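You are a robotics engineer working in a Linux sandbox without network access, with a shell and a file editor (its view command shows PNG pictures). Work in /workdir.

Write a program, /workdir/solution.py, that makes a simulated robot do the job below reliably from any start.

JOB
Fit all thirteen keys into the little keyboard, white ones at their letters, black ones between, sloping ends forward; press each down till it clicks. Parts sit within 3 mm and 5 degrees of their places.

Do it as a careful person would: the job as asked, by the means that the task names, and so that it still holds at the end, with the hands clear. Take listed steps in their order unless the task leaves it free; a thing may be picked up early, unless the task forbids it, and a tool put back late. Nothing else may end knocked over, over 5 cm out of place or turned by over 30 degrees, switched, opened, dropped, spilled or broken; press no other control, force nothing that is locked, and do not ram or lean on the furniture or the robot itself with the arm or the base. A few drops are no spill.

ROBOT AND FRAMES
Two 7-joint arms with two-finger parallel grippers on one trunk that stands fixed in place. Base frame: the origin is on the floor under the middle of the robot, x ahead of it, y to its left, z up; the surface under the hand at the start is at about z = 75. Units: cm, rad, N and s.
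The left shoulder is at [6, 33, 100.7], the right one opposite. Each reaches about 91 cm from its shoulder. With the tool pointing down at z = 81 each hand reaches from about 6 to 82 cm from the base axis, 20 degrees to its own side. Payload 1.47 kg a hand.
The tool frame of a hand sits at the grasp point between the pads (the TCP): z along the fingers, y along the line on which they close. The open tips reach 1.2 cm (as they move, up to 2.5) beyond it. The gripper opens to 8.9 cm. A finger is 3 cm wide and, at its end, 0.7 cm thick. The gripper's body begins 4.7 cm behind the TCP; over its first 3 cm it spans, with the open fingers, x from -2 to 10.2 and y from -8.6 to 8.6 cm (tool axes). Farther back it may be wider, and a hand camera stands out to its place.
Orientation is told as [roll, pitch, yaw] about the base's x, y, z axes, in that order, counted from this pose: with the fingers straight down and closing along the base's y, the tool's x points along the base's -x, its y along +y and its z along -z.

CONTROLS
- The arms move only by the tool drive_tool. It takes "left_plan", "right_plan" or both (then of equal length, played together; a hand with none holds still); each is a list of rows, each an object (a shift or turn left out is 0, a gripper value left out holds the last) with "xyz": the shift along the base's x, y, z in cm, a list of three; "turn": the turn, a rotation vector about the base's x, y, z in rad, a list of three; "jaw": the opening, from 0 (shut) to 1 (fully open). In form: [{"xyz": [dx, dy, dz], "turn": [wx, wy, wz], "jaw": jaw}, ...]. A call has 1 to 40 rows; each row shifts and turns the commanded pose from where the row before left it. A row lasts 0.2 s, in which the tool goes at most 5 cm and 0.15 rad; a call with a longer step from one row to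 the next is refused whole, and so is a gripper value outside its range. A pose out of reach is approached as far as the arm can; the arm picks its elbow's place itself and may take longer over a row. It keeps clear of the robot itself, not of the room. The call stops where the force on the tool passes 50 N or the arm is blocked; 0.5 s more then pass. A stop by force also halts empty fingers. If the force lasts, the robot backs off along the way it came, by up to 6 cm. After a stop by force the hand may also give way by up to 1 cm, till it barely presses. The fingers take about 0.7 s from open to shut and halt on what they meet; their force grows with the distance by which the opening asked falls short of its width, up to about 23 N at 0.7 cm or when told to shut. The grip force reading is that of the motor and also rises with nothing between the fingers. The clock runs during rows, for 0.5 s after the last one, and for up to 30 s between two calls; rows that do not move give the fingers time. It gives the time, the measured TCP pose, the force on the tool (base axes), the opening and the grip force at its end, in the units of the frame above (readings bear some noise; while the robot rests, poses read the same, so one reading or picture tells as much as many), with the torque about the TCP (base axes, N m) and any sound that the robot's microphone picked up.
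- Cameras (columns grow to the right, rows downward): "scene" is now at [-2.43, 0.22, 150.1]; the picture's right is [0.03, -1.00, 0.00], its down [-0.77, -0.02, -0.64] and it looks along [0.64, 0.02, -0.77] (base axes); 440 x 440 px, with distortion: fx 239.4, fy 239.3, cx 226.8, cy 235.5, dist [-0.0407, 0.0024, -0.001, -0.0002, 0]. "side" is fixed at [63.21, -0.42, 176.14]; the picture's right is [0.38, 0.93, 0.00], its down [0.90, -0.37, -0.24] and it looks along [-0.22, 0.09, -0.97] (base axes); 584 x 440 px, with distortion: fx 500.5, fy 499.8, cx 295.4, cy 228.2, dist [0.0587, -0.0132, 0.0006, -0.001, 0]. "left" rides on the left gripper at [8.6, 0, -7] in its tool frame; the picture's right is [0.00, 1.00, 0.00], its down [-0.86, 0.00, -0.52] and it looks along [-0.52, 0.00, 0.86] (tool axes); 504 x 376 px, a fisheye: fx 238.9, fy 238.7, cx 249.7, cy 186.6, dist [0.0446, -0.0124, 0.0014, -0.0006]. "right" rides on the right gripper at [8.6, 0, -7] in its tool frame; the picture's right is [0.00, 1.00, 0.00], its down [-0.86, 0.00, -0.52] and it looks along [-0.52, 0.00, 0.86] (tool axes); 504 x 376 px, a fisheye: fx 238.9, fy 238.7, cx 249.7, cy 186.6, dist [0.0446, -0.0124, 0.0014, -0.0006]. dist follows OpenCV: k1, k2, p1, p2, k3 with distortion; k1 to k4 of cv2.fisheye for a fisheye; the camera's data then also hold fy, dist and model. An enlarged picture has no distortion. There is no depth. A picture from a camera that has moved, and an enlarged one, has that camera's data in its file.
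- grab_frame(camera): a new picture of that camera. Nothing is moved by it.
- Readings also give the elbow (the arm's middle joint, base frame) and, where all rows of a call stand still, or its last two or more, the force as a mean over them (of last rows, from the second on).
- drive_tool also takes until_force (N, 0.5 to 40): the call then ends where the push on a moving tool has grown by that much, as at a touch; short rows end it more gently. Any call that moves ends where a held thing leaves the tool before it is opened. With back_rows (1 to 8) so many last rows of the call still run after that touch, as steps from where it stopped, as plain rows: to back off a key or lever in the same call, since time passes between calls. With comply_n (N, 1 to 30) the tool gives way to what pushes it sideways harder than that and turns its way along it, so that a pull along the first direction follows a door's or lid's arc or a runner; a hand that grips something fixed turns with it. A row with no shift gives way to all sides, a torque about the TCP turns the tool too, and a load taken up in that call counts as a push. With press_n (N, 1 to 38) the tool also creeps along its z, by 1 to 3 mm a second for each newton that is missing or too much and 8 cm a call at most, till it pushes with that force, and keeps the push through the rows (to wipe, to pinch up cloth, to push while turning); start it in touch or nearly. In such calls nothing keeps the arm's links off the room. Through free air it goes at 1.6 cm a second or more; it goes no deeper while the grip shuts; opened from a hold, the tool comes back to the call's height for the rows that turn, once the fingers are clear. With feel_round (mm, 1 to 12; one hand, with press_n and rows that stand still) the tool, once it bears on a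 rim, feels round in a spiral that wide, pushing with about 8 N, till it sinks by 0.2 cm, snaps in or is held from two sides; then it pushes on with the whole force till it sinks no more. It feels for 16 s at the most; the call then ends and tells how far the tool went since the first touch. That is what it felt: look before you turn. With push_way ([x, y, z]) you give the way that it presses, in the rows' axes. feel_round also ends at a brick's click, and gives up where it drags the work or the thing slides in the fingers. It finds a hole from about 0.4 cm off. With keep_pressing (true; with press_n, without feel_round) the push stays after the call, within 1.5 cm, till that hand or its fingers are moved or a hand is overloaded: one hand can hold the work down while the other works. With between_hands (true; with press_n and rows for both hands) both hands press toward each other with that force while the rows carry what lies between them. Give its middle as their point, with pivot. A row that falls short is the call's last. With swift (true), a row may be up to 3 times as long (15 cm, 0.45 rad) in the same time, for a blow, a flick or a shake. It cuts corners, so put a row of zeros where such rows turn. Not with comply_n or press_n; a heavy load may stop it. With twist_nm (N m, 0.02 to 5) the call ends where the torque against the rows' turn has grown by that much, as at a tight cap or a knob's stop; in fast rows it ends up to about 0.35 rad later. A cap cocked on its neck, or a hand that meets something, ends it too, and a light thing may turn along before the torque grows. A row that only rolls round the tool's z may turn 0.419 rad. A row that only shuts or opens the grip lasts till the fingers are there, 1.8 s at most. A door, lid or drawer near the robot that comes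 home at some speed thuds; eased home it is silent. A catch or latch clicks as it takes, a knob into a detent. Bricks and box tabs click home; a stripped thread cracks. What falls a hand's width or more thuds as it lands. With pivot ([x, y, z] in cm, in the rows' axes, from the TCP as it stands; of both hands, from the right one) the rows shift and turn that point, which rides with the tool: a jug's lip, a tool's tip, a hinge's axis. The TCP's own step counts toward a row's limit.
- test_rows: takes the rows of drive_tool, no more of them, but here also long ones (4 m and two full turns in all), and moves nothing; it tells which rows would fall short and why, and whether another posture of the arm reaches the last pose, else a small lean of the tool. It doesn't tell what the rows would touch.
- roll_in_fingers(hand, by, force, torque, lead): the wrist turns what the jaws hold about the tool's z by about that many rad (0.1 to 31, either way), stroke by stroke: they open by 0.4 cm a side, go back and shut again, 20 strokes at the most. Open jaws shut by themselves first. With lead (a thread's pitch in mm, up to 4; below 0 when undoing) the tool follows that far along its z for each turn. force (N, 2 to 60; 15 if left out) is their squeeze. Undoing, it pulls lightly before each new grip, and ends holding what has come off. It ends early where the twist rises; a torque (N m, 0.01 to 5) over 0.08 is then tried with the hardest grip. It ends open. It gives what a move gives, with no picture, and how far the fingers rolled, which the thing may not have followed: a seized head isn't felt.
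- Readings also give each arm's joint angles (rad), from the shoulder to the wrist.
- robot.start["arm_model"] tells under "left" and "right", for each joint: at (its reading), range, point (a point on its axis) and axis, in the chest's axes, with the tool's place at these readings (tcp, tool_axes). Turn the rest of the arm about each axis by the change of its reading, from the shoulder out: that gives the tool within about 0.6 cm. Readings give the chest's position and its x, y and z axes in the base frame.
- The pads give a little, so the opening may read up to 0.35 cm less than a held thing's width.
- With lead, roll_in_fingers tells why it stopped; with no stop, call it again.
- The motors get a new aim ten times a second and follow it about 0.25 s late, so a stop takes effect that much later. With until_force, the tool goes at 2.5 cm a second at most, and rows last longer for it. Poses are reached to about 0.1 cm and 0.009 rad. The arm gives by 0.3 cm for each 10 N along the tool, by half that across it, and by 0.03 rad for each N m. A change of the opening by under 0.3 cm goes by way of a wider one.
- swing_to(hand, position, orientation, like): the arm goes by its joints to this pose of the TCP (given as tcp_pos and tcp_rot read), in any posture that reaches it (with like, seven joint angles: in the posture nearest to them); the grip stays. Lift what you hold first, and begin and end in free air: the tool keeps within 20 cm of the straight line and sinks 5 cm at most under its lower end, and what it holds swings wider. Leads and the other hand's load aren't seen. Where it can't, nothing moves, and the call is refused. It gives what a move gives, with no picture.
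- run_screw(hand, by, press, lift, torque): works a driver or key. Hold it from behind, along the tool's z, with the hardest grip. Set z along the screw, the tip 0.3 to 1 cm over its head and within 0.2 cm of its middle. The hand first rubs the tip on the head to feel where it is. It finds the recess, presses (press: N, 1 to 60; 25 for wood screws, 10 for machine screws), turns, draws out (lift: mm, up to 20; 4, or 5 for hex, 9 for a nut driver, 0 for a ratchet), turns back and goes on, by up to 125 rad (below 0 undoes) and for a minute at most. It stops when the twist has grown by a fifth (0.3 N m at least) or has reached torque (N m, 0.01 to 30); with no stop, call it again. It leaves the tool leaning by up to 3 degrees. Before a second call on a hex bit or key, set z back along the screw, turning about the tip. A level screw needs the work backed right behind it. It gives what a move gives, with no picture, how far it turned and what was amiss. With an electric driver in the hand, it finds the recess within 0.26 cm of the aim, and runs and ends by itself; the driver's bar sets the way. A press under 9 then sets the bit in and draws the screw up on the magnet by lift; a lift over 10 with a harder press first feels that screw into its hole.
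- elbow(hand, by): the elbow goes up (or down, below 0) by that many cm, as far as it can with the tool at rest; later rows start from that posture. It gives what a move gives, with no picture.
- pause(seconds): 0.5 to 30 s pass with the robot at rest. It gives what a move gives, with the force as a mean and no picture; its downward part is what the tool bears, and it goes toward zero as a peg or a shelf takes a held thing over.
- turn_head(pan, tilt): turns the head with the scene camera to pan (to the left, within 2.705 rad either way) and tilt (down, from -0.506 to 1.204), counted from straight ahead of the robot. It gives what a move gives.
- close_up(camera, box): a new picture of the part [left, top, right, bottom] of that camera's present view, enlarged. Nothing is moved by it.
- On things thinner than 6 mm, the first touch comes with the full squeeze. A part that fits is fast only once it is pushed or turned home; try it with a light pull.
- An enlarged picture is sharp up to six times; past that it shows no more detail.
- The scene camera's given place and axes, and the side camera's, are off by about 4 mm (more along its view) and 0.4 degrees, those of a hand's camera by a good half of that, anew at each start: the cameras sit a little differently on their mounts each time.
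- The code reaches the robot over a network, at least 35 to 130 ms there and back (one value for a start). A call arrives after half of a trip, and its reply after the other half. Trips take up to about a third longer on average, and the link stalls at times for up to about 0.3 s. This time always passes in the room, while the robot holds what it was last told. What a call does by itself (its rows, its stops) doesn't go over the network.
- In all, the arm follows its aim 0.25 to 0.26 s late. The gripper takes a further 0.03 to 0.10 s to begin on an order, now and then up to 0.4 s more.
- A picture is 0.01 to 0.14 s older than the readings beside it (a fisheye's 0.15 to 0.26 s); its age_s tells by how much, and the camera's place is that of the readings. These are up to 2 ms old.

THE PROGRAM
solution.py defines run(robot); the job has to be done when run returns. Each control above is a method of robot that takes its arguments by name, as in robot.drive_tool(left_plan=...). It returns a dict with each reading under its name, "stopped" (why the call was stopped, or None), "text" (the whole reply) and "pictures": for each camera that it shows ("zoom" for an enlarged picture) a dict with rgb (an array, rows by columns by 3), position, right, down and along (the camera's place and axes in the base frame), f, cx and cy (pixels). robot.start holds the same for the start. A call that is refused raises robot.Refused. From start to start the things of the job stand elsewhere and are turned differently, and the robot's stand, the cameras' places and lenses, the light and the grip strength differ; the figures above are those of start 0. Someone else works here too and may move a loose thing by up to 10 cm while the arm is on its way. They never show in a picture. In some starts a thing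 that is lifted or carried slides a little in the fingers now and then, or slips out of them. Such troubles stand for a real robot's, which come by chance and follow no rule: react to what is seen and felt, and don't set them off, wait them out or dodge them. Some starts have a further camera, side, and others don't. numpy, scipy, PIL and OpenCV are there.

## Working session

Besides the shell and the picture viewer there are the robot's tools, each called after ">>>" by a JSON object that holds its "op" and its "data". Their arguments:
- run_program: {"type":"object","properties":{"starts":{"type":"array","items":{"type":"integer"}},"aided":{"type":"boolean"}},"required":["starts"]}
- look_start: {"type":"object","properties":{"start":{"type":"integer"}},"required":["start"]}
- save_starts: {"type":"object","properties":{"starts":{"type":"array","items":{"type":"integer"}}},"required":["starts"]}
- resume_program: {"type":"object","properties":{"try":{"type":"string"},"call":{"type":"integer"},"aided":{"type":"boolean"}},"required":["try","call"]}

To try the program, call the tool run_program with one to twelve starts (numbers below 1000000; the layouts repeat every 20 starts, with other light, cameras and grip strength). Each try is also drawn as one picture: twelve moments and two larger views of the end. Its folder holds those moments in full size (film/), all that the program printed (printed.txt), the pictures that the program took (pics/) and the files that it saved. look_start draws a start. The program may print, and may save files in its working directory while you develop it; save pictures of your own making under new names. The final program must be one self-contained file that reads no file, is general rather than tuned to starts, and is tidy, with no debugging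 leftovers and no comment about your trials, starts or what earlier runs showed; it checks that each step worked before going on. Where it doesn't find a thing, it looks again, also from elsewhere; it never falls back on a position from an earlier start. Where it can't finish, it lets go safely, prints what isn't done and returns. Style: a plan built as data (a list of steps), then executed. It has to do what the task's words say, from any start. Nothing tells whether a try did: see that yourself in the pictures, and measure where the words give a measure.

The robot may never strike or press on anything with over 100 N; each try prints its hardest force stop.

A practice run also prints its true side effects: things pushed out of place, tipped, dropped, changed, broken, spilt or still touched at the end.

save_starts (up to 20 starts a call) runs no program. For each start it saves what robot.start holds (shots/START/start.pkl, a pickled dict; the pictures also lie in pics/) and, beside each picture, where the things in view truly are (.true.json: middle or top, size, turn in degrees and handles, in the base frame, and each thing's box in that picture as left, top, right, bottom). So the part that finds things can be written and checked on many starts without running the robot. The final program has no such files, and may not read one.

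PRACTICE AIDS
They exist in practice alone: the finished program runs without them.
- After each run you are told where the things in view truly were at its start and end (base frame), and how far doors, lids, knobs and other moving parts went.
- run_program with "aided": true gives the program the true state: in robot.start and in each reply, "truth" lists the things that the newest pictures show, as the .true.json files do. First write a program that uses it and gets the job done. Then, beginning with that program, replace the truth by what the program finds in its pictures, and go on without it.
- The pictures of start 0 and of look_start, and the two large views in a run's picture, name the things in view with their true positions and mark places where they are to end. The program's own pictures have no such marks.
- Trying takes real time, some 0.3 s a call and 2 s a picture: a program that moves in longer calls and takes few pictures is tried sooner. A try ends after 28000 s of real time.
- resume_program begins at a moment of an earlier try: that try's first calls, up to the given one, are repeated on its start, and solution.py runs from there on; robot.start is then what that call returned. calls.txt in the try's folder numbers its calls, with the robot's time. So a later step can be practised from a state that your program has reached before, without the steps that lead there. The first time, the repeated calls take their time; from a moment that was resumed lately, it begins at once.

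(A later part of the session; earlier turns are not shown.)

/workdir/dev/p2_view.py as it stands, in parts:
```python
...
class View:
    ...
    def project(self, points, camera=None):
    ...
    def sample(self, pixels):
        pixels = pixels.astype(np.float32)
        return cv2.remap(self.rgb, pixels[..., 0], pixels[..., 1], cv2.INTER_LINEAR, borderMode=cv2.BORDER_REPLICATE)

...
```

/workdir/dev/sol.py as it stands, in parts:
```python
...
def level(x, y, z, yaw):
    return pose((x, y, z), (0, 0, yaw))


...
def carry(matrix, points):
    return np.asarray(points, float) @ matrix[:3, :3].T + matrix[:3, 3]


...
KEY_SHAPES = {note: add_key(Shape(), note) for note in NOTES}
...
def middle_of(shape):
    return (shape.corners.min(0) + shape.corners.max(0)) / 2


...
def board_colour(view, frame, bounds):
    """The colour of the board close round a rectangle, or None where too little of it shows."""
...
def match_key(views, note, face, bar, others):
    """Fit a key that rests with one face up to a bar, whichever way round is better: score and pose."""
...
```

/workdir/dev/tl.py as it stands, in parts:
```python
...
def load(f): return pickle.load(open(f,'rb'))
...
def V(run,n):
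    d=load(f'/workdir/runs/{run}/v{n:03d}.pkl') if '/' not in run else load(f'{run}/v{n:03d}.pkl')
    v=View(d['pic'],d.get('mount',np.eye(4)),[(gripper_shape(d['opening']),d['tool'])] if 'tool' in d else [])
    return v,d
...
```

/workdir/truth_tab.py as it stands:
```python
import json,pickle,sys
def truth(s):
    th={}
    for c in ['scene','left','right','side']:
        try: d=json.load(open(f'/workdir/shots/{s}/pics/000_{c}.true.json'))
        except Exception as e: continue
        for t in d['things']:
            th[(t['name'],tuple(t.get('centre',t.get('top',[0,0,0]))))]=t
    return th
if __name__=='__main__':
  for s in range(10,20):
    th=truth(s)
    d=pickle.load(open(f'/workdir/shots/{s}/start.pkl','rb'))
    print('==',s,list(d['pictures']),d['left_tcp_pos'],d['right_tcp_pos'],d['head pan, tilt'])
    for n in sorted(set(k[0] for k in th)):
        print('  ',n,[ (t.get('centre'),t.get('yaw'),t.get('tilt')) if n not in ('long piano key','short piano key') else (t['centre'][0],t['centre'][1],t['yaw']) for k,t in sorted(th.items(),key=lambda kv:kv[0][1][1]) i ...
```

```bash
cd /workdir; cat dev/t17.py; echo -------; cat dev/x2.py; echo -------; cat dev/t16.py; echo ------; cat dev/tl.py dev/lg.py dev/ed.py
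```

```text
from tl import *
def match_creases(view, placed, A, B, C):
    step, pivot = 0.025, np.array([4.5, 1.7])
    _, eye_y, eye_z = carry(inverse(placed), view.camera[:3, 3])
    line = view.rectified(placed @ pose((0, 0, 2.9)), (-0.3, 0.3, -4, 13), step)[0].mean(1)
    rise = np.linalg.norm(np.gradient(line, axis=0), axis=1) / np.sqrt(line.mean(1) + 40)
    rise = ndimage.gaussian_filter1d(ndimage.maximum_filter1d(rise, 3), 1.0)
    ridge = rise / (rise + 0.8)
    shift, lift, pitch = np.meshgrid(np.linspace(-0.8, 0.8, 65), np.linspace(-0.9, 0.1, 21), np.linspace(-0.2, 0.2, 81))
    strength = -sum(w*np.log1p((x / usual) ** 2) for x, usual,w in ((shift, 0.15,A), (lift, 0.1,B), (pitch, 0.01,C)))
    for y, z in [(0, 0), (0.03, 1.72), (0.5, 2.9), (9.02, 2.9)] - pivot:
        y, z = pivot[0] + shift + y - z * pitch, pivot[1] + lift + z + y * pitch
        seen_at = eye_y + (y - eye_y) * (eye_z - 2.9) / (eye_z - z)
        strength = strength + np.interp((seen_at + 4) / step - 0.5, np.arange(len(ridge)), ridge) / 4
    best = strength.argmax()
    return np.array([strength.max(),shift.flat[best], lift.flat[best],pitch.flat[best]])
idx=load('index.pkl'); R=[]; last=None
for i,(run,n,where,note,kind,tr) in enumerate(idx):
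    if not('measure_both' in where and kind=='zoom' and '#' in note and run>'007' and 'inspect' in idx[i-2][2]): continue
    v,d=V(run,n); key=d['tool']@d['hold']
    r=np.concatenate([match_creases(v,key,*p) for p in ((.05,.03,.03),(.05,.05,.04),(.08,.04,.04))]); R.append(r)
    if np.abs(r[[2,6,10]]).max()>0.11 or np.abs(r[[3,7,11]]).max()>0.016 or np.abs(r[[1,5,9]]).max()>0.16: print(run,n,r)
print(len(R)); print(np.percentile(R,[0,10,50,90,100],axis=0))
-------

ROLLS = [pose(turn=(0, -k * np.pi / 2, 0)) for k in range(4)]
def face_up(placed): return int(np.argmax([(placed @ inverse(roll))[2, 2] for roll in ROLLS]))
def resting(note, face):
    corners = carry(ROLLS[face], KEY_SHAPES[note].corners)
    step = corners[-8:, 2].min() - corners[:8, 2].min() if note in WHITES else 0
    rest = pose(turn=(-np.arctan(step / 9.2), 0, 0)) @ ROLLS[face]
    corners = carry(rest, KEY_SHAPES[note].corners)
    return pose((*-(corners.min(0) + corners.max(0))[:2] / 2, -corners[:, 2].min())) @ rest
class Grip:
    def __init__(self, note, face, along, depth, pitch=0.0, backward=False):
        corners = carry(ROLLS[face], KEY_SHAPES[note].corners)
        if note in WHITES: corners = corners[:8] if along < 4.8 else corners[8:]
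        low, high = corners.min(0), corners.max(0)
        self.width = high[0] - low[0]
        self.tool = inverse(ROLLS[face]) @ pose(((low[0] + high[0]) / 2, 0, 0)) @ fingertips(along, high[2] - depth, pitch) @ level(0, 0, 0, np.pi * backward)
def end_grip(note, face, rear):
    length = 2 * middle_of(KEY_SHAPES[note])[1]
    return Grip(note, face, length - 2 if rear else 2, 1.5 if note in BLACKS and face % 2 == 0 else 0.95, 0, rear)
def take(job, hand, note, grip):
    placed = job.loose[note]; target = placed @ grip.tool
    assert job.travel(hand, job.above(target), grip.width + 1.6)
    hand.move(lifted(target, 3), 1.0); hand.move(target, 0.4, until_force=6); hand.set_fingers(0)
    _log('TAKE', grip.width, hand.opening); hand.note, hand.hold, hand.width = note, inverse(grip.tool), grip.width; del job.loose[note]
def hand_over(job, giver, taker, face, rear):
    note = giver.note; grip = end_grip(note, face, not rear)
    spot = job.free_spot(note, [taker, giver]); centre = carry(spot, (0, middle_of(KEY_SHAPES[note])[1], 0))
    a, b = -giver.hold[2, :3], -grip.tool[:3, 2]
    up, across = unit(a + b), unit(b - a) * taker.side
    key = np.eye(4); key[:3, :3] = np.cross(across, up), across, up
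    key = key @ pose(-middle_of(KEY_SHAPES[note]))
    near = giver if (key @ inverse(giver.hold))[0, 3] < 0 else taker
    key = level(*centre[:2], job.floor + 10, 0.5 * near.side) @ key
    _log('HANDOVER', note, giver.name, 'near', near.name, centre)
    ok = job.travel(giver, key @ inverse(giver.hold)); _log('giver', ok, giver.joints)
    tb = key @ grip.tool; pre = tb @ pose((0, 0, -12))
    ok = taker.move(pre, 4.8, grip.width + 1.6, taker.spin_to(pre)); _log('taker', ok, taker.joints)
    taker.look(); 
    ok = taker.move(tb @ pose((0, 0, -3)), 2.0); ok = taker.move(tb, 0.4, until_force=5); _log('taker in', ok, taker.joints)
    taker.look(); giver.look()
    taker.set_fingers(0); _log('closed', taker.opening, grip.width, taker.force)
    giver.note = None; giver.set_fingers(giver.width + 1.6)
    taker.note, taker.hold, taker.width = note, inverse(grip.tool), grip.width
    giver.move(giver.aim @ pose((0, 0, -12)), 2.0); job.park(giver)
    bar = spot @ pose((0, middle_of(KEY_SHAPES[note])[1], 0))
    rest = min((bar @ level(0, 0, 0, yaw) @ resting(note, face) for yaw in (0, np.pi)), key=lambda r: abs(taker.spin_to(r @ grip.tool)))
    target = rest @ grip.tool
    job.travel(taker, lifted(target, CARRY_Z)); taker.look()
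    taker.move(lifted(target, 1.5), 1.5, until_force=3); taker.move(lifted(target, -0.4), 0.2, until_force=2.5)
    _log('set down', taker.tool[2, 3] - target[2, 3]); taker.note = None; taker.set_fingers(grip.width + 1.2); job.loose[note] = rest
    # pictures
    mid = carry(rest, middle_of(KEY_SHAPES[note])); box = carry(rest, KEY_SHAPES[note].corners + 1.5 * np.sign(KEY_SHAPES[note].corners - middle_of(KEY_SHAPES[note])))
    g = Grip(note, face, 4.5 if note in BLACKS else 8.3, 1.0, 0, not rear)
    job.travel(taker, job.above(rest @ g.tool), 4.0); taker.look(box); yaw = heading(taker.tool)
    for roll in (0.5, -0.5):
        job.travel(taker, taker.viewpoint(mid, 20, yaw, roll), 0.0); taker.look(box)
    job.overview(np.r_[mid[:2] + (3, 4), job.floor]); job.nearest_hand(np.r_[mid[:2] + (3, 4), job.floor]).look(box)
def run(robot):
    robot = _Rec(robot); job = Job(robot)
    try:
        job.locate_keyboard(); job.feel_height(); job.calibrate('right'); job.calibrate('left'); job.survey()
        R, L = job.hands['right'], job.hands['left']
        job.park(L); job.travel(R, level(48, -8, 96, 0) @ HANGING, 2.5)
        t = level(48, -8, 95, 0); L.move(level(48, 22, 100, 0.8) @ HANGING, 4.8, 0.0, L.spin_to(level(48, 22, 100, 0.8) @ HANGING))
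        job.travel(R, level(48, -8, 96, -np.pi / 2) @ HANGING, 2.5) if False else R.move(level(48, -8, 96, -np.pi / 2) @ HANGING, 4.8, None, -np.pi / 2)
        v = L.viewpoint(np.array([48, -8, 96.]), 24, np.pi / 2, 0, 1.0); L.move(v, 4.8, spin=L.spin_to(v))
        L.look(carry(R.tool, [(x, y, z) for x in (-2, 2) for y in (-6, 6) for z in (-6, 3)])); _log('RTOOL', R.tool.tolist(), R.opening)
        job.park(L); job.park(R)
        mid = carry(job.keyboard, (0, 8.5, 0))
        for kind, faces in ((WHITES, (1, 2, 3, 0)), (BLACKS, (3, 0, 1, 2))):
            note = min((n for n in job.loose if n in kind and n != 'high C'), key=lambda n: abs(job.loose[n][1, 3]))
            hand = job.choose_hand(note); job.inspect(hand, note)
            for k, face in enumerate(faces):
                placed = job.loose[note]; giver = job.nearest_hand(placed[:3, 3]); taker = R if giver is L else L
                rear = bool(k % 2)
                take(job, giver, note, end_grip(note, face_up(placed), rear)); hand_over(job, giver, taker, face, rear)
    except Exception: _tb.print_exc(file=_sys.stdout)
    job.withdraw()
-------
from tl import *
idx=load('index.pkl'); rng=np.random.default_rng(0); W=[];B=[]
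for run,n,where,note,kind,tr in [o for o in idx if 'inspect' in o[2] and o[5]][::4]:
    v,d=V(run,n); tp=d['tool'][:2,3]
    t=min(tr,key=lambda x:np.linalg.norm(x['centre'][:2]-tp))
    if np.linalg.norm(t['centre'][:2]-tp)>2.5: continue
    white='long' in t['name']; fl=d['keyboard'][2,3]; true=level(*t['centre'][:2],fl,np.radians(t['yaw']))
    bar=true@level(rng.uniform(-1,1),rng.uniform(-1,1)*(1+2*white),0,rng.uniform(-.15,.15))
    t0=time.time(); r={(k,f):match_key([v],k,f,bar,()) for k in WHITES+['C#'] for f in range(4)}
    o=sorted(r,key=lambda k:-r[k][0]); k,f=o[0]
    e=p6(inverse(true@resting(k,0))@r[o[0]][1])
    was=min(d['loose'],key=lambda k:np.linalg.norm(bar_of(k,d['loose'][k])[:2,3]-tp))
    oth=max(r[x][0] for x in r if (x[0] in WHITES)!=white); fo=max(r[x][0] for x in r if x[1])
    (W if white else B).append((r[o[0]][0],r[o[0]][0]-r[o[1]][0],fo,oth,e[0],e[1],e[5]))
    if f or (k!=was and white) or abs(e[5])>0.1 or r[o[0]][0]-r[o[1]][0]<0.03: print(run,n,was,[(x,round(float(r[x][0]),2)) for x in o[:3]],e)
print(time.time()-t0)
for A in (W,B): print(len(A)); print(np.percentile(A,[0,50,100],axis=0))
------
import sys,pickle,time,glob; sys.path.insert(0,'/workdir'); sys.path.insert(0,'/workdir/dev')
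from sol import *
import sol
from truth_tab import truth
np.set_printoptions(precision=3,suppress=True,linewidth=200)
def load(f): return pickle.load(open(f,'rb'))
def tcp(r,h):
    T=np.eye(4); T[:3,:3]=Rotation.from_euler('xyz',r[h+'_tcp_rot']).as_matrix()@np.diag([-1.,1,-1]); T[:3,3]=r[h+'_tcp_pos']; return T
def mk(f,h='right',mount=np.eye(4)):
    p,r=load(f)[:2]
    return View(p,mount,[(gripper_shape(r[h+'_gripper_width']),tcp(r,h))] if r and h+'_tcp_pos' in r else [])
def p6(T): return np.r_[T[:3,3],Rotation.from_matrix(T[:3,:3]).as_rotvec()]
def overlay(v,items,others=(),sc=2,gamma=0.6,reach=0.1):
    im=cv2.resize((255*(v.rgb/255.)**gamma).astype(np.uint8),None,fx=sc,fy=sc,interpolation=cv2.INTER_CUBIC)
    for i,(shape,T) in enumerate(items):
        oth=list(others)+[it for j,it in enumerate(items) if j!=i]
        ch=v.outline(shape,T,oth,v.camera)
        if not len(ch): continue
        px=v.project(carry(T,shape.edges[ch,0])); f,n,c=v.find_edges(shape,ch,T,v.camera,reach)
        ok=(c>MIN_EDGE)&(np.abs(((px-f)*n).sum(1))<1.2)
        for u,o,cc in zip(px,ok,c): cv2.circle(im,tuple(np.round(((u+.5)*sc-.5)*8).astype(int)),8,(0,255,0) if o else (255,0,0) if cc>MIN_EDGE else (0,128,255),-1,cv2.LINE_AA,3)
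    return im
def save(ims,cols,out='/workdir/view/a.png'):
    h=max(i.shape[0] for i in ims); w=max(i.shape[1] for i in ims); rows=(len(ims)+cols-1)//cols
    W=np.zeros((h*rows,w*cols,3),np.uint8)
    for k,i in enumerate(ims): W[(k//cols)*h:(k//cols)*h+i.shape[0],(k%cols)*w:(k%cols)*w+i.shape[1]]=i
    cv2.imwrite(out,W[...,::-1])
def V(run,n):
    d=load(f'/workdir/runs/{run}/v{n:03d}.pkl') if '/' not in run else load(f'{run}/v{n:03d}.pkl')
    v=View(d['pic'],d.get('mount',np.eye(4)),[(gripper_shape(d['opening']),d['tool'])] if 'tool' in d else [])
    return v,d
def bright(v,g=0.5): return (255*(v.rgb/255.)**g).astype(np.uint8)
import sys,re
# lg.py run [from to] : compact log
f='/workdir/runs/'+sys.argv[1]+'/log.txt'; a=int(sys.argv[2]) if len(sys.argv)>2 else None
for l in open(f):
    m=re.match(r'\[\s*(\d+)',l)
    if not m: continue
    n=int(m.group(1))
    l=l.rstrip().replace('the force on the tool changed by as much as w','FORCE').replace('the force on the tool changed by as','FORCE')
    l=re.sub(r' T \[[^\]]*\]','',l); l=re.sub(r'\((left|right) hand\)','',l); l=re.sub(r'np.float64','',l); l=l.replace(', ',' '); l=re.sub(r'  +',' ',l)
    if a is None:
        if re.search(r'STEP|TROUBLE|key 0\.|key 1\.|creases.*measure|mount|reach|left the|leaves|thud',l): print(l.replace('measure_both<insert<fit','')[:170])
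    elif a<=n<=int(sys.argv[3]): print(l[:230])
def sub(p,pairs):
    s=open(p).read()
    for a,b in pairs:
        if isinstance(a,tuple):
            assert s.count(a[0])==1,(p,a[0],s.count(a[0]))
            i=s.index(a[0]); j=s.index(a[1],i) if a[1] else len(s); s=s[:i]+b+s[j:]
        else:
            assert s.count(a)==1,(p,a,s.count(a)); s=s.replace(a,b)
    open(p,'w').write(s)
```

```bash
cd /workdir; cat dev/t15.py; echo ----; cat dev/ds.py; echo ---; cat dev/t18.py; ls runs; df -h /workdir | tail -1; cat shots/0/pics/000_scene.true.json | head -c 2500
```

```text
from crisp import *
def spot2(view,frame,radius,known):
    step=0.25
    plane=lifted(frame,1.7)
    picture,shown=view.rectified(plane,(-radius,radius,-radius,radius),step)
    red,_,blue=np.log(cv2.GaussianBlur(picture,(0,0),0.8)+12).transpose(2,0,1)
    value=np.minimum(red-blue,P['cap'])
    eye=carry(inverse(plane),view.camera[:3,3]); free=shown.astype(np.uint8)
    for shape,at in known:
        c=carry(inverse(plane)@at,shape.corners); c=eye[:2]+(c[:,:2]-eye[:2])*eye[2]/(eye[2]-c[:,2:])
        cv2.fillConvexPoly(free,cv2.convexHull(np.round((c+radius)/step-.5).astype(np.int32)),0)
    free=cv2.erode(free,np.ones((3,3)))>0
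    value[~free]=np.percentile(value[free],15)
    angles=np.radians(np.arange(0,180,3)); scores=[]
    for _,warp in turned_frames(frame,radius,step,angles):
        core=cv2.GaussianBlur(cv2.warpAffine(value,warp,value.shape,borderMode=cv2.BORDER_REPLICATE),(0,0),1.3)
        flanks=[np.min([np.roll(core,side*gap,1) for gap in (6,8,10,13)],0) for side in (1,-1)]
        bar=cv2.blur(np.sqrt(np.maximum(core-np.maximum(*flanks),0)),(1,37))**2
        scores.append(cv2.warpAffine(bar,warp,value.shape,flags=cv2.INTER_LINEAR|cv2.WARP_INVERSE_MAP))
    best,which=np.max(scores,0),np.argmax(scores,0)
    rows,columns=np.nonzero((best==ndimage.maximum_filter(best,9))&(best>P['lt'])&free)
    out=[]
    for r,c in sorted(zip(rows,columns),key=lambda at:-best[at]):
        b=frame@level((c+.5)*step-radius,(r+.5)*step-radius,0,angles[which[r,c]])
        if not any((np.abs(carry(inverse(o),b[:3,3])[:2])<(1.5,6.5)).all() for _,o in out): out.append((best[r,c],b))
    return out,best,picture
P['cap']=0.1; P['lt']=0.08
if __name__=='__main__':
  idx=load('index.pkl'); S=[]; ims=[]; F=[];E=[]
  for run,n,where,note,kind,tr in [o for o in idx if o[2]=='look<overview<survey' and o[5]][::2]:
    v,d=V(run,n); kb=d['keyboard']; c=carry(d['tool'],v.given[:3,3]*0+(8.6-32*np.sin(.22),0,-7+32*np.cos(.22))); c[2]=kb[2,3]
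    kbp=rectangle(kb,*CASE_OUTLINE)
    ok=lambda b: depth_inside(d['board'],b[:2,3])>0
    t0=time.time(); new,best,pic=spot2(v,pose(c),28,[(keyboard_shape(d['seated']),kb)]); new=[(s,b) for s,b in new if ok(b)]; dt=time.time()-t0
    def err(b,t):
        T=level(*t['centre'],np.radians(t['yaw'])); e=carry(inverse(T),b[:3,3]); a=wrapped(2*(np.arctan2(b[1,0],b[0,0])-np.radians(t['yaw'])))/2
        return np.abs([e[0],e[1],a])
    hit=lambda b,t:(err(b,t)<(1.5,3.5,0.25)).all()
    loose=[t for t in tr if depth_inside(kbp,t['centre'])<0]; miss=False
    for t in loose:
        if np.abs(np.subtract(t['centre'][:2],c[:2])).max()>16 or not v.shows(v.project(np.array(t['centre'])),20): continue
        w='long' in t['name']; s=max([s for s,b in new if hit(b,t)]+[0]); S.append((w,s>0,s)); E+=[(w,*err(b,t)) for s,b in new if hit(b,t)]
        if s<0.12: print(run,n,t['name'][:5],t['centre'],t['tilt'],round(s,2)); miss=True
    f_new=[round(float(s),2) for s,b in new if not any(hit(b,t) for t in loose)]; F+=f_new
    if len(ims)<12 and miss: ims+= [cv2.resize(x,None,fx=1.5,fy=1.5) for x in (pic.astype(np.uint8),np.repeat(np.clip(600*best,0,255).astype(np.uint8)[...,None],3,2))]
    S.append((2,0,len(f_new)))
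  S=np.array(S,float); print(dt,np.percentile(F,[50,90,100])); E=np.array(E)
  for k in (1,0,2): print(k,(S[:,0]==k).sum(),S[S[:,0]==k,1].mean(),np.percentile(S[S[:,0]==k,2],[0,5,50,100]))
  for k in (1,0): print(np.percentile(E[E[:,0]==k,1:],[50,95,100],axis=0).T.ravel())
  if ims: save(ims,4)
----
from tl import *
import os
out=[]
for run in sorted(os.listdir('/workdir/runs')):
    for f in sorted(glob.glob(f'/workdir/runs/{run}/v*.pkl')):
        d=load(f)
        if not isinstance(d,dict): continue
        t=d.get('truth'); t=t['things'] if isinstance(t,dict) else t
        out.append((run,int(f[-7:-4]),d['where'],d.get('note'),'zoom' if d['pic']['rgb'].shape[0]==504 else 'wide',[x for x in (t or []) if 'piano' in x['name'] and 'centre' in x]))
pickle.dump(out,open('/workdir/dev/index.pkl','wb'))
import collections; print(collections.Counter((o[2],o[4],bool(o[5])) for o in out))
print([o for o in out if o[5] and 'inspect' in o[2]][0][5][:2])
---
from tl import *
from crisp import show
ims=[]
for run,n in [('008_start35',49),('008_start35',61),('008_start26',45),('008_start39',68),('008_start31',70),('008_start27',39)]:
    v,d=V(run,n); ims.append(show(v,KEY_SHAPES[d['note']],d['tool']@d['hold'],2)[:,250:750])
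save(ims,6)
002_start1
003_start0
004_start0
005_start0
006_start0
007_start1
007_start2
007_start3
007_start5
008_start24
008_start25
008_start26
008_start27
008_start28
008_start29
008_start31
008_start32
008_start33
008_start35
008_start37
008_start39
009_start25
010_start40
010_start46
/dev/vda        252G  2.9G   79G   4% /
{"time_s": 0.0, "things": [{"name": "little keyboard", "centre": [49.8, 3.0, 77.8], "size": [22.4, 21.0, 4.1], "yaw": -90.0, "tilt": 0, "foot_top_z": [75.8, 79.9], "box": [191, 225, 255, 277]}, {"name": "long piano key", "centre": [43.6, -24.0, 76.7], "size": [2.2, 14.0, 1.8], "yaw": -86.0, "tilt": 0, "foot_top_z": [75.8, 77.6], "box": [290, 250, 306, 285]}, {"name": "long piano key", "centre": [43.6, 24.5, 76.7], "size": [2.2, 14.0, 1.8], "yaw": -93.0, "tilt": 0, "foot_top_z": [75.8, 77.6], "box": [156, 247, 170, 283]}, {"name": "long piano key", "centre": [43.6, -13.0, 76.7], "size": [2.2, 14.0, 1.8], "yaw": -88.0, "tilt": 0, "foot_top_z": [75.8, 77.6], "box": [265, 249, 273, 285]}, {"name": "long piano key", "centre": [45.2, 35.7, 76.7], "size": [2.2, 14.0, 1.8], "yaw": 96.0, "tilt": 0, "foot_top_z": [75.8, 77.6], "box": [130, 244, 141, 278]}, {"name": "long piano key", "centre": [43.6, -29.5, 76.7], "size": [2.2, 14.0, 1.8], "yaw": -92.0, "tilt": 0, "foot_top_z": [75.8, 77.6], "box": [307, 250, 321, 286]}, {"name": "long piano key", "centre": [43.6, 19.0, 76.7], "size": [2.2, 14.0, 1.8], "yaw": -92.0, "tilt": 0, "foot_top_z": [75.8, 77.6], "box": [171, 248, 184, 284]}, {"name": "long piano key", "centre": [43.6, 30.0, 76.7], "size": [2.2, 14.0, 1.8], "yaw": -89.0, "tilt": 0, "foot_top_z": [75.8, 77.6], "box": [141, 247, 156, 282]}, {"name": "long piano key", "centre": [43.6, -18.5, 76.7], "size": [2.2, 14.0, 1.8], "yaw": -93.0, "tilt": 0, "foot_top_z":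 [75.8, 77.6], "box": [278, 249, 288, 285]}, {"name": "short piano key", "centre": [58.5, 30.0, 77.2], "size": [1.2, 9.1, 2.9], "yaw": -85.0, "tilt": 0, "foot_top_z": [75.8, 78.7], "box": [154, 222, 160, 244]}, {"name": "short piano key", "centre": [58.5, -14.5, 77.2], "size": [1.2, 9.1, 2.9], "yaw": -94.0, "tilt": 0, "foot_top_z": [75.8, 78.7], "box": [266, 223, 270, 246]}, {"name": "short piano key", "centre": [58.5, 20.5, 77.2], "size": [1.2, 9.1, 2.9], "yaw": -96.0, "tilt": 0, "foot_top_z": [75.8, 78.7], "box": [176, 222, 185, 244]}, {"name": "short piano key", "centre": [58.5, -19.5, 77.2], "size": [1.2, 9.1, 2.9], "yaw": -87.0, "tilt": 0, "foot_top_z": [75.8, 78.7], "box": [277, 223, 284, 246]}, {"name": "short piano key", "centre": [58.5, -24.5, 77.2], "size": [1.2, 9.1, 2.9], "yaw": -92.0, "tilt": 0, "foot_top_z": [75.8, 78.7], "box": [290, 223, 297, 246]}, {"name": "work board", "centre": [49.3, 3.0, 75.4], "size": [88.0, 31.0, 0.8], "yaw": -90.0, "tilt": 0, "foot_top_z": [75.0, 75.8], "box": [95
```

View /workdir/start0/pics/000_side.png

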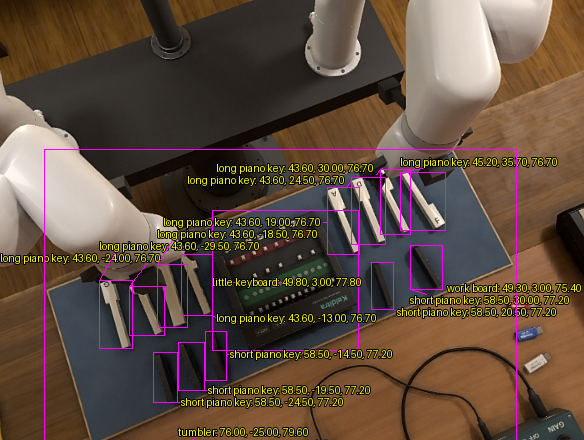

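```bash
cd /workdir/dev; grep -n "def read_key" -A32 sol_old.py; cat ../runs/009_start25/printed.txt | tail -5; python3 lg.py 008_start39 | grep -n -i -E "reach|TROUBLE" | head; sed -n 1,5p ../runs/008_start39/calls.txt | cut -c1-200; cat crisp.py | tail -20
```

```text
568:def read_key(views, note, bar, others=(), height_doubt=0.03):
569-    """Fit one key to a bar both ways round: (score, pose) for each, the better first."""
570-    shape = KEY_SHAPES[note]
571-    spread = (0.5, 0.5, height_doubt, 0, 0, 0.06)
572-    results = []
573-    for yaw in (0, np.pi):
574-        guess = bar @ level(0, 0, 0, yaw) @ pose((0, -middle_of(shape)[1], 0))
575-        if note in WHITES:
576-            _, guess = match_top(views[-1], note, guess, (-2, 2, -0.6, 14.6), (1.0, 1.5), 0.1)
577-            placed, support = refine(views, shape, guess, spread, (0.3, 0.15, 0.1), others)
578-            results.append(((support + letter_score(views[-1], note, placed)) / 2, placed))
579-        else:
580-            placed, support = refine(views, shape, guess, spread, (0.9, 0.5, 0.25, 0.15), others)
581-            results.append(((support + end_support(views, shape, placed, others)) / 2, placed))
582-    return sorted(results, key=lambda result: -result[0])
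583-
584-
585-# ------------------------------------------------------------------------------------------ hands
586-
587-class Trouble(Exception):
588-    """A step did not work out."""
589-
590-
591-HANGING = np.diag([-1.0, 1.0, -1.0, 1.0])        # the tool at roll, pitch and yaw zero
592-EASY_REACH, MAX_REACH = 61.8, 63.3               # from the shoulder to the wrist
593-STILL = {'xyz': [0, 0, 0]}
594-
595-
596-def heading(tool):
597-    return np.arctan2(-tool[1, 0], -tool[0, 0])
598-
599-
600-class Hand:
  yaw 3.141592653589793 dx 5 every row is in reach
  yaw 3.141592653589793 dx 4.5 every row is in reach
  yaw 3.141592653589793 dx 4 every row is in reach
  yaw 3.141592653589793 dx 3.5 every row is in reach
back True [56.96  1.02 98.24] -3.14 [ 0.13  0.52  0.59  1.39 -0.29  1.32  0.73] 57.0
23:[165 301.4] r move<travel<insert 26 [58.59 5.18 85.13] [-0.003 0.004 -3.007] F [-0.5 0.1 0.1] w 2.21 q7 1.033 el 106 right hand out of reach approached as far as the arm 
24:[165 301.4] TROUBLE the hand did not get above the seat
25:[168 303.9] r move<travel<set_down 8 [58.21 5.49 85.2] [-0.002 0.002 -3.014] F [0.3 0.0 -0.2] w 2.21 q7 1.049 el 106 right hand out of reach approached as far as the arm 
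26:[169 305.0] r move<set_down<recover 12 [57.61 5.91 84.97] [-0.004 0.002 -3.023] F [1.8 -0.5 -0.2] w 2.21 q7 1.075 el 106 right hand out of reach approached as far as the 
27:[170 306.5] r move<set_down<recover 40 [57.14 6.25 84.52] [-0.005 0.002 -3.04] F [-0.7 -0.4 -0.9] w 2.21 q7 1.108 el 106 right hand out of reach approached as far as the 
28:[171 308.5] r move<set_down<recover 26 [56.42 6.8 84.04] [-0.003 0.002 -3.047] F [-0.3 -0.4 -0.7] w 2.21 q7 1.131 el 106 right hand out of reach approached as far as the 
29:[173 314.0] r move<travel<overview 26 [61.7 0.27 95.8] [-0.002 0.107 -0.756] F [-0.8 0.8 0.4] w 0.0 q7 -1.438 el 112 right hand out of reach approached as far as the arm 
31:[202 373.4] r move<travel<overview 8 [64.49 -5.75 99.78] [0.002 0.136 0.0] F [0.2 0.1 0.0] w 0.0 q7 -2.691 el 111 right hand out of reach approached as far as the arm can
32:[212 389.8] TROUBLE the key was not found
33:[216 398.3] r move<travel<overview 15 [63.1 -2.74 99.68] [-0.004 0.138 -0.021] F [-0.2 -0.5 0.3] w 0.0 q7 -2.52 el 112 right hand out of reach approached as far as the ar
1 3.6 s drive_tool
2 6.4 s drive_tool
3 6.5 s close_up
4 12.7 s drive_tool
5 15.5 s drive_tool
        total+=s@w; n+=w.sum(0)
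    total=total/(n+1e-9); sc=total@(1-P['wc'],P['wc'])
    b=sc.argmax()
    return sc[b],total[b],moves[b]@inverse(rest)
def match(views,note,bar,face,yaw,others=()):
    fr=bar@level(0,0,0,yaw); rest=resting(note,face); sh=KEY_SHAPES[note]
    for spans in ((1.0,0,0,0,0,0.1),(0,2,0,0,0,0),(0.15,0.15,0,0,0,0.02)):
        t,n,fr=sweep(views,sh,fr,rest,spans,others,note in BLACKS)
    return t,n,fr@rest
def show(v,sh,T,sc=1,cre=True):
    im=cv2.resize(bright(v,0.6),None,fx=sc,fy=sc)
    ch=v.outline(sh,T,(),v.camera,cre)
    for u in v.project(carry(T,sh.edges[ch,0])): cv2.circle(im,tuple(np.round(((u+.5)*sc-.5)*8).astype(int)),6,(0,255,0),-1,cv2.LINE_AA,3)
    return im
if __name__=='__main__':
    ims=[]
    for run,n in [('007_start1',95),('008_start25',65),('008_start25',87),('008_start39',109),('008_start37',60),('007_start2',72)]:
        v,d=V(run,n); J=crispness(v); m=np.sqrt(np.linalg.norm(J,axis=2)); m=m/(m+P['c'])
        ims.append(np.repeat((255*m).astype(np.uint8)[...,None],3,2))
    save(ims,3)
```

```bash
cd /workdir/dev; cat > t19.py <<'EOF'
from tl import *
def tone(view, note, placed):
    x, y, z = 0, np.linspace(0.1, 1.9, 30) * middle_of(KEY_SHAPES[note])[1], middle_of(KEY_SHAPES[note])[2]
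    axis = carry(placed, np.c_[0 * y, y, z + 0 * y])
    key = np.median(view.sample(view.project(axis[None]))[0], 0)
    bar = level(*axis.mean(0)[:2], axis.mean(0)[2]-z, np.arctan2(-placed[0,1], placed[1,1]))
    g = board_colour(view, bar, (-1, 1, -5, 5))
    return key[0] / g[0] if g is not None else np.nan
idx=load('index.pkl'); rng=np.random.default_rng(0); W=[];B=[]
for run,n,where,note,kind,tr in [o for o in idx if 'inspect' in o[2] and o[5]]:
    v,d=V(run,n); tp=d['tool'][:2,3]
    t=min(tr,key=lambda x:np.linalg.norm(x['centre'][:2]-tp))
    if np.linalg.norm(t['centre'][:2]-tp)>2.5: continue
    white='long' in t['name']; fl=d['keyboard'][2,3]; true=level(*t['centre'][:2],fl,np.radians(t['yaw']))
    bar=true@level(rng.uniform(-1,1),rng.uniform(-1,1)*(1+2*white),0,rng.uniform(-.15,.15))
    r=[]
    for k in ('D','C#'):
        s,T=max((match_key([v],k,f,bar,()) for f in (0,1)),key=lambda x:x[0]); r+=[s,tone(v,k,T)]
    (W if white else B).append(r)
for A in (W,B): print(len(A)); print(np.nanpercentile(A,[0,2,10,50,90,98,100],axis=0))
EOF
python3 t19.py
```

```text
107
[[0.119 0.678 0.187 0.119]
 [0.269 2.3   0.221 2.316]
 [0.421 2.528 0.347 2.505]
 [0.554 2.717 0.477 2.783]
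 [0.709 3.019 0.531 3.09 ]
 [0.776 3.181 0.557 3.211]
 [0.785 3.199 0.567 3.376]]
74
[[0.034 0.401 0.479 0.381]
 [0.043 0.413 0.501 0.4  ]
 [0.068 0.444 0.538 0.405]
 [0.157 0.64  0.623 0.449]
 [0.261 0.843 0.665 0.571]
 [0.305 1.006 0.685 1.168]
 [0.317 1.036 0.692 1.852]]
```

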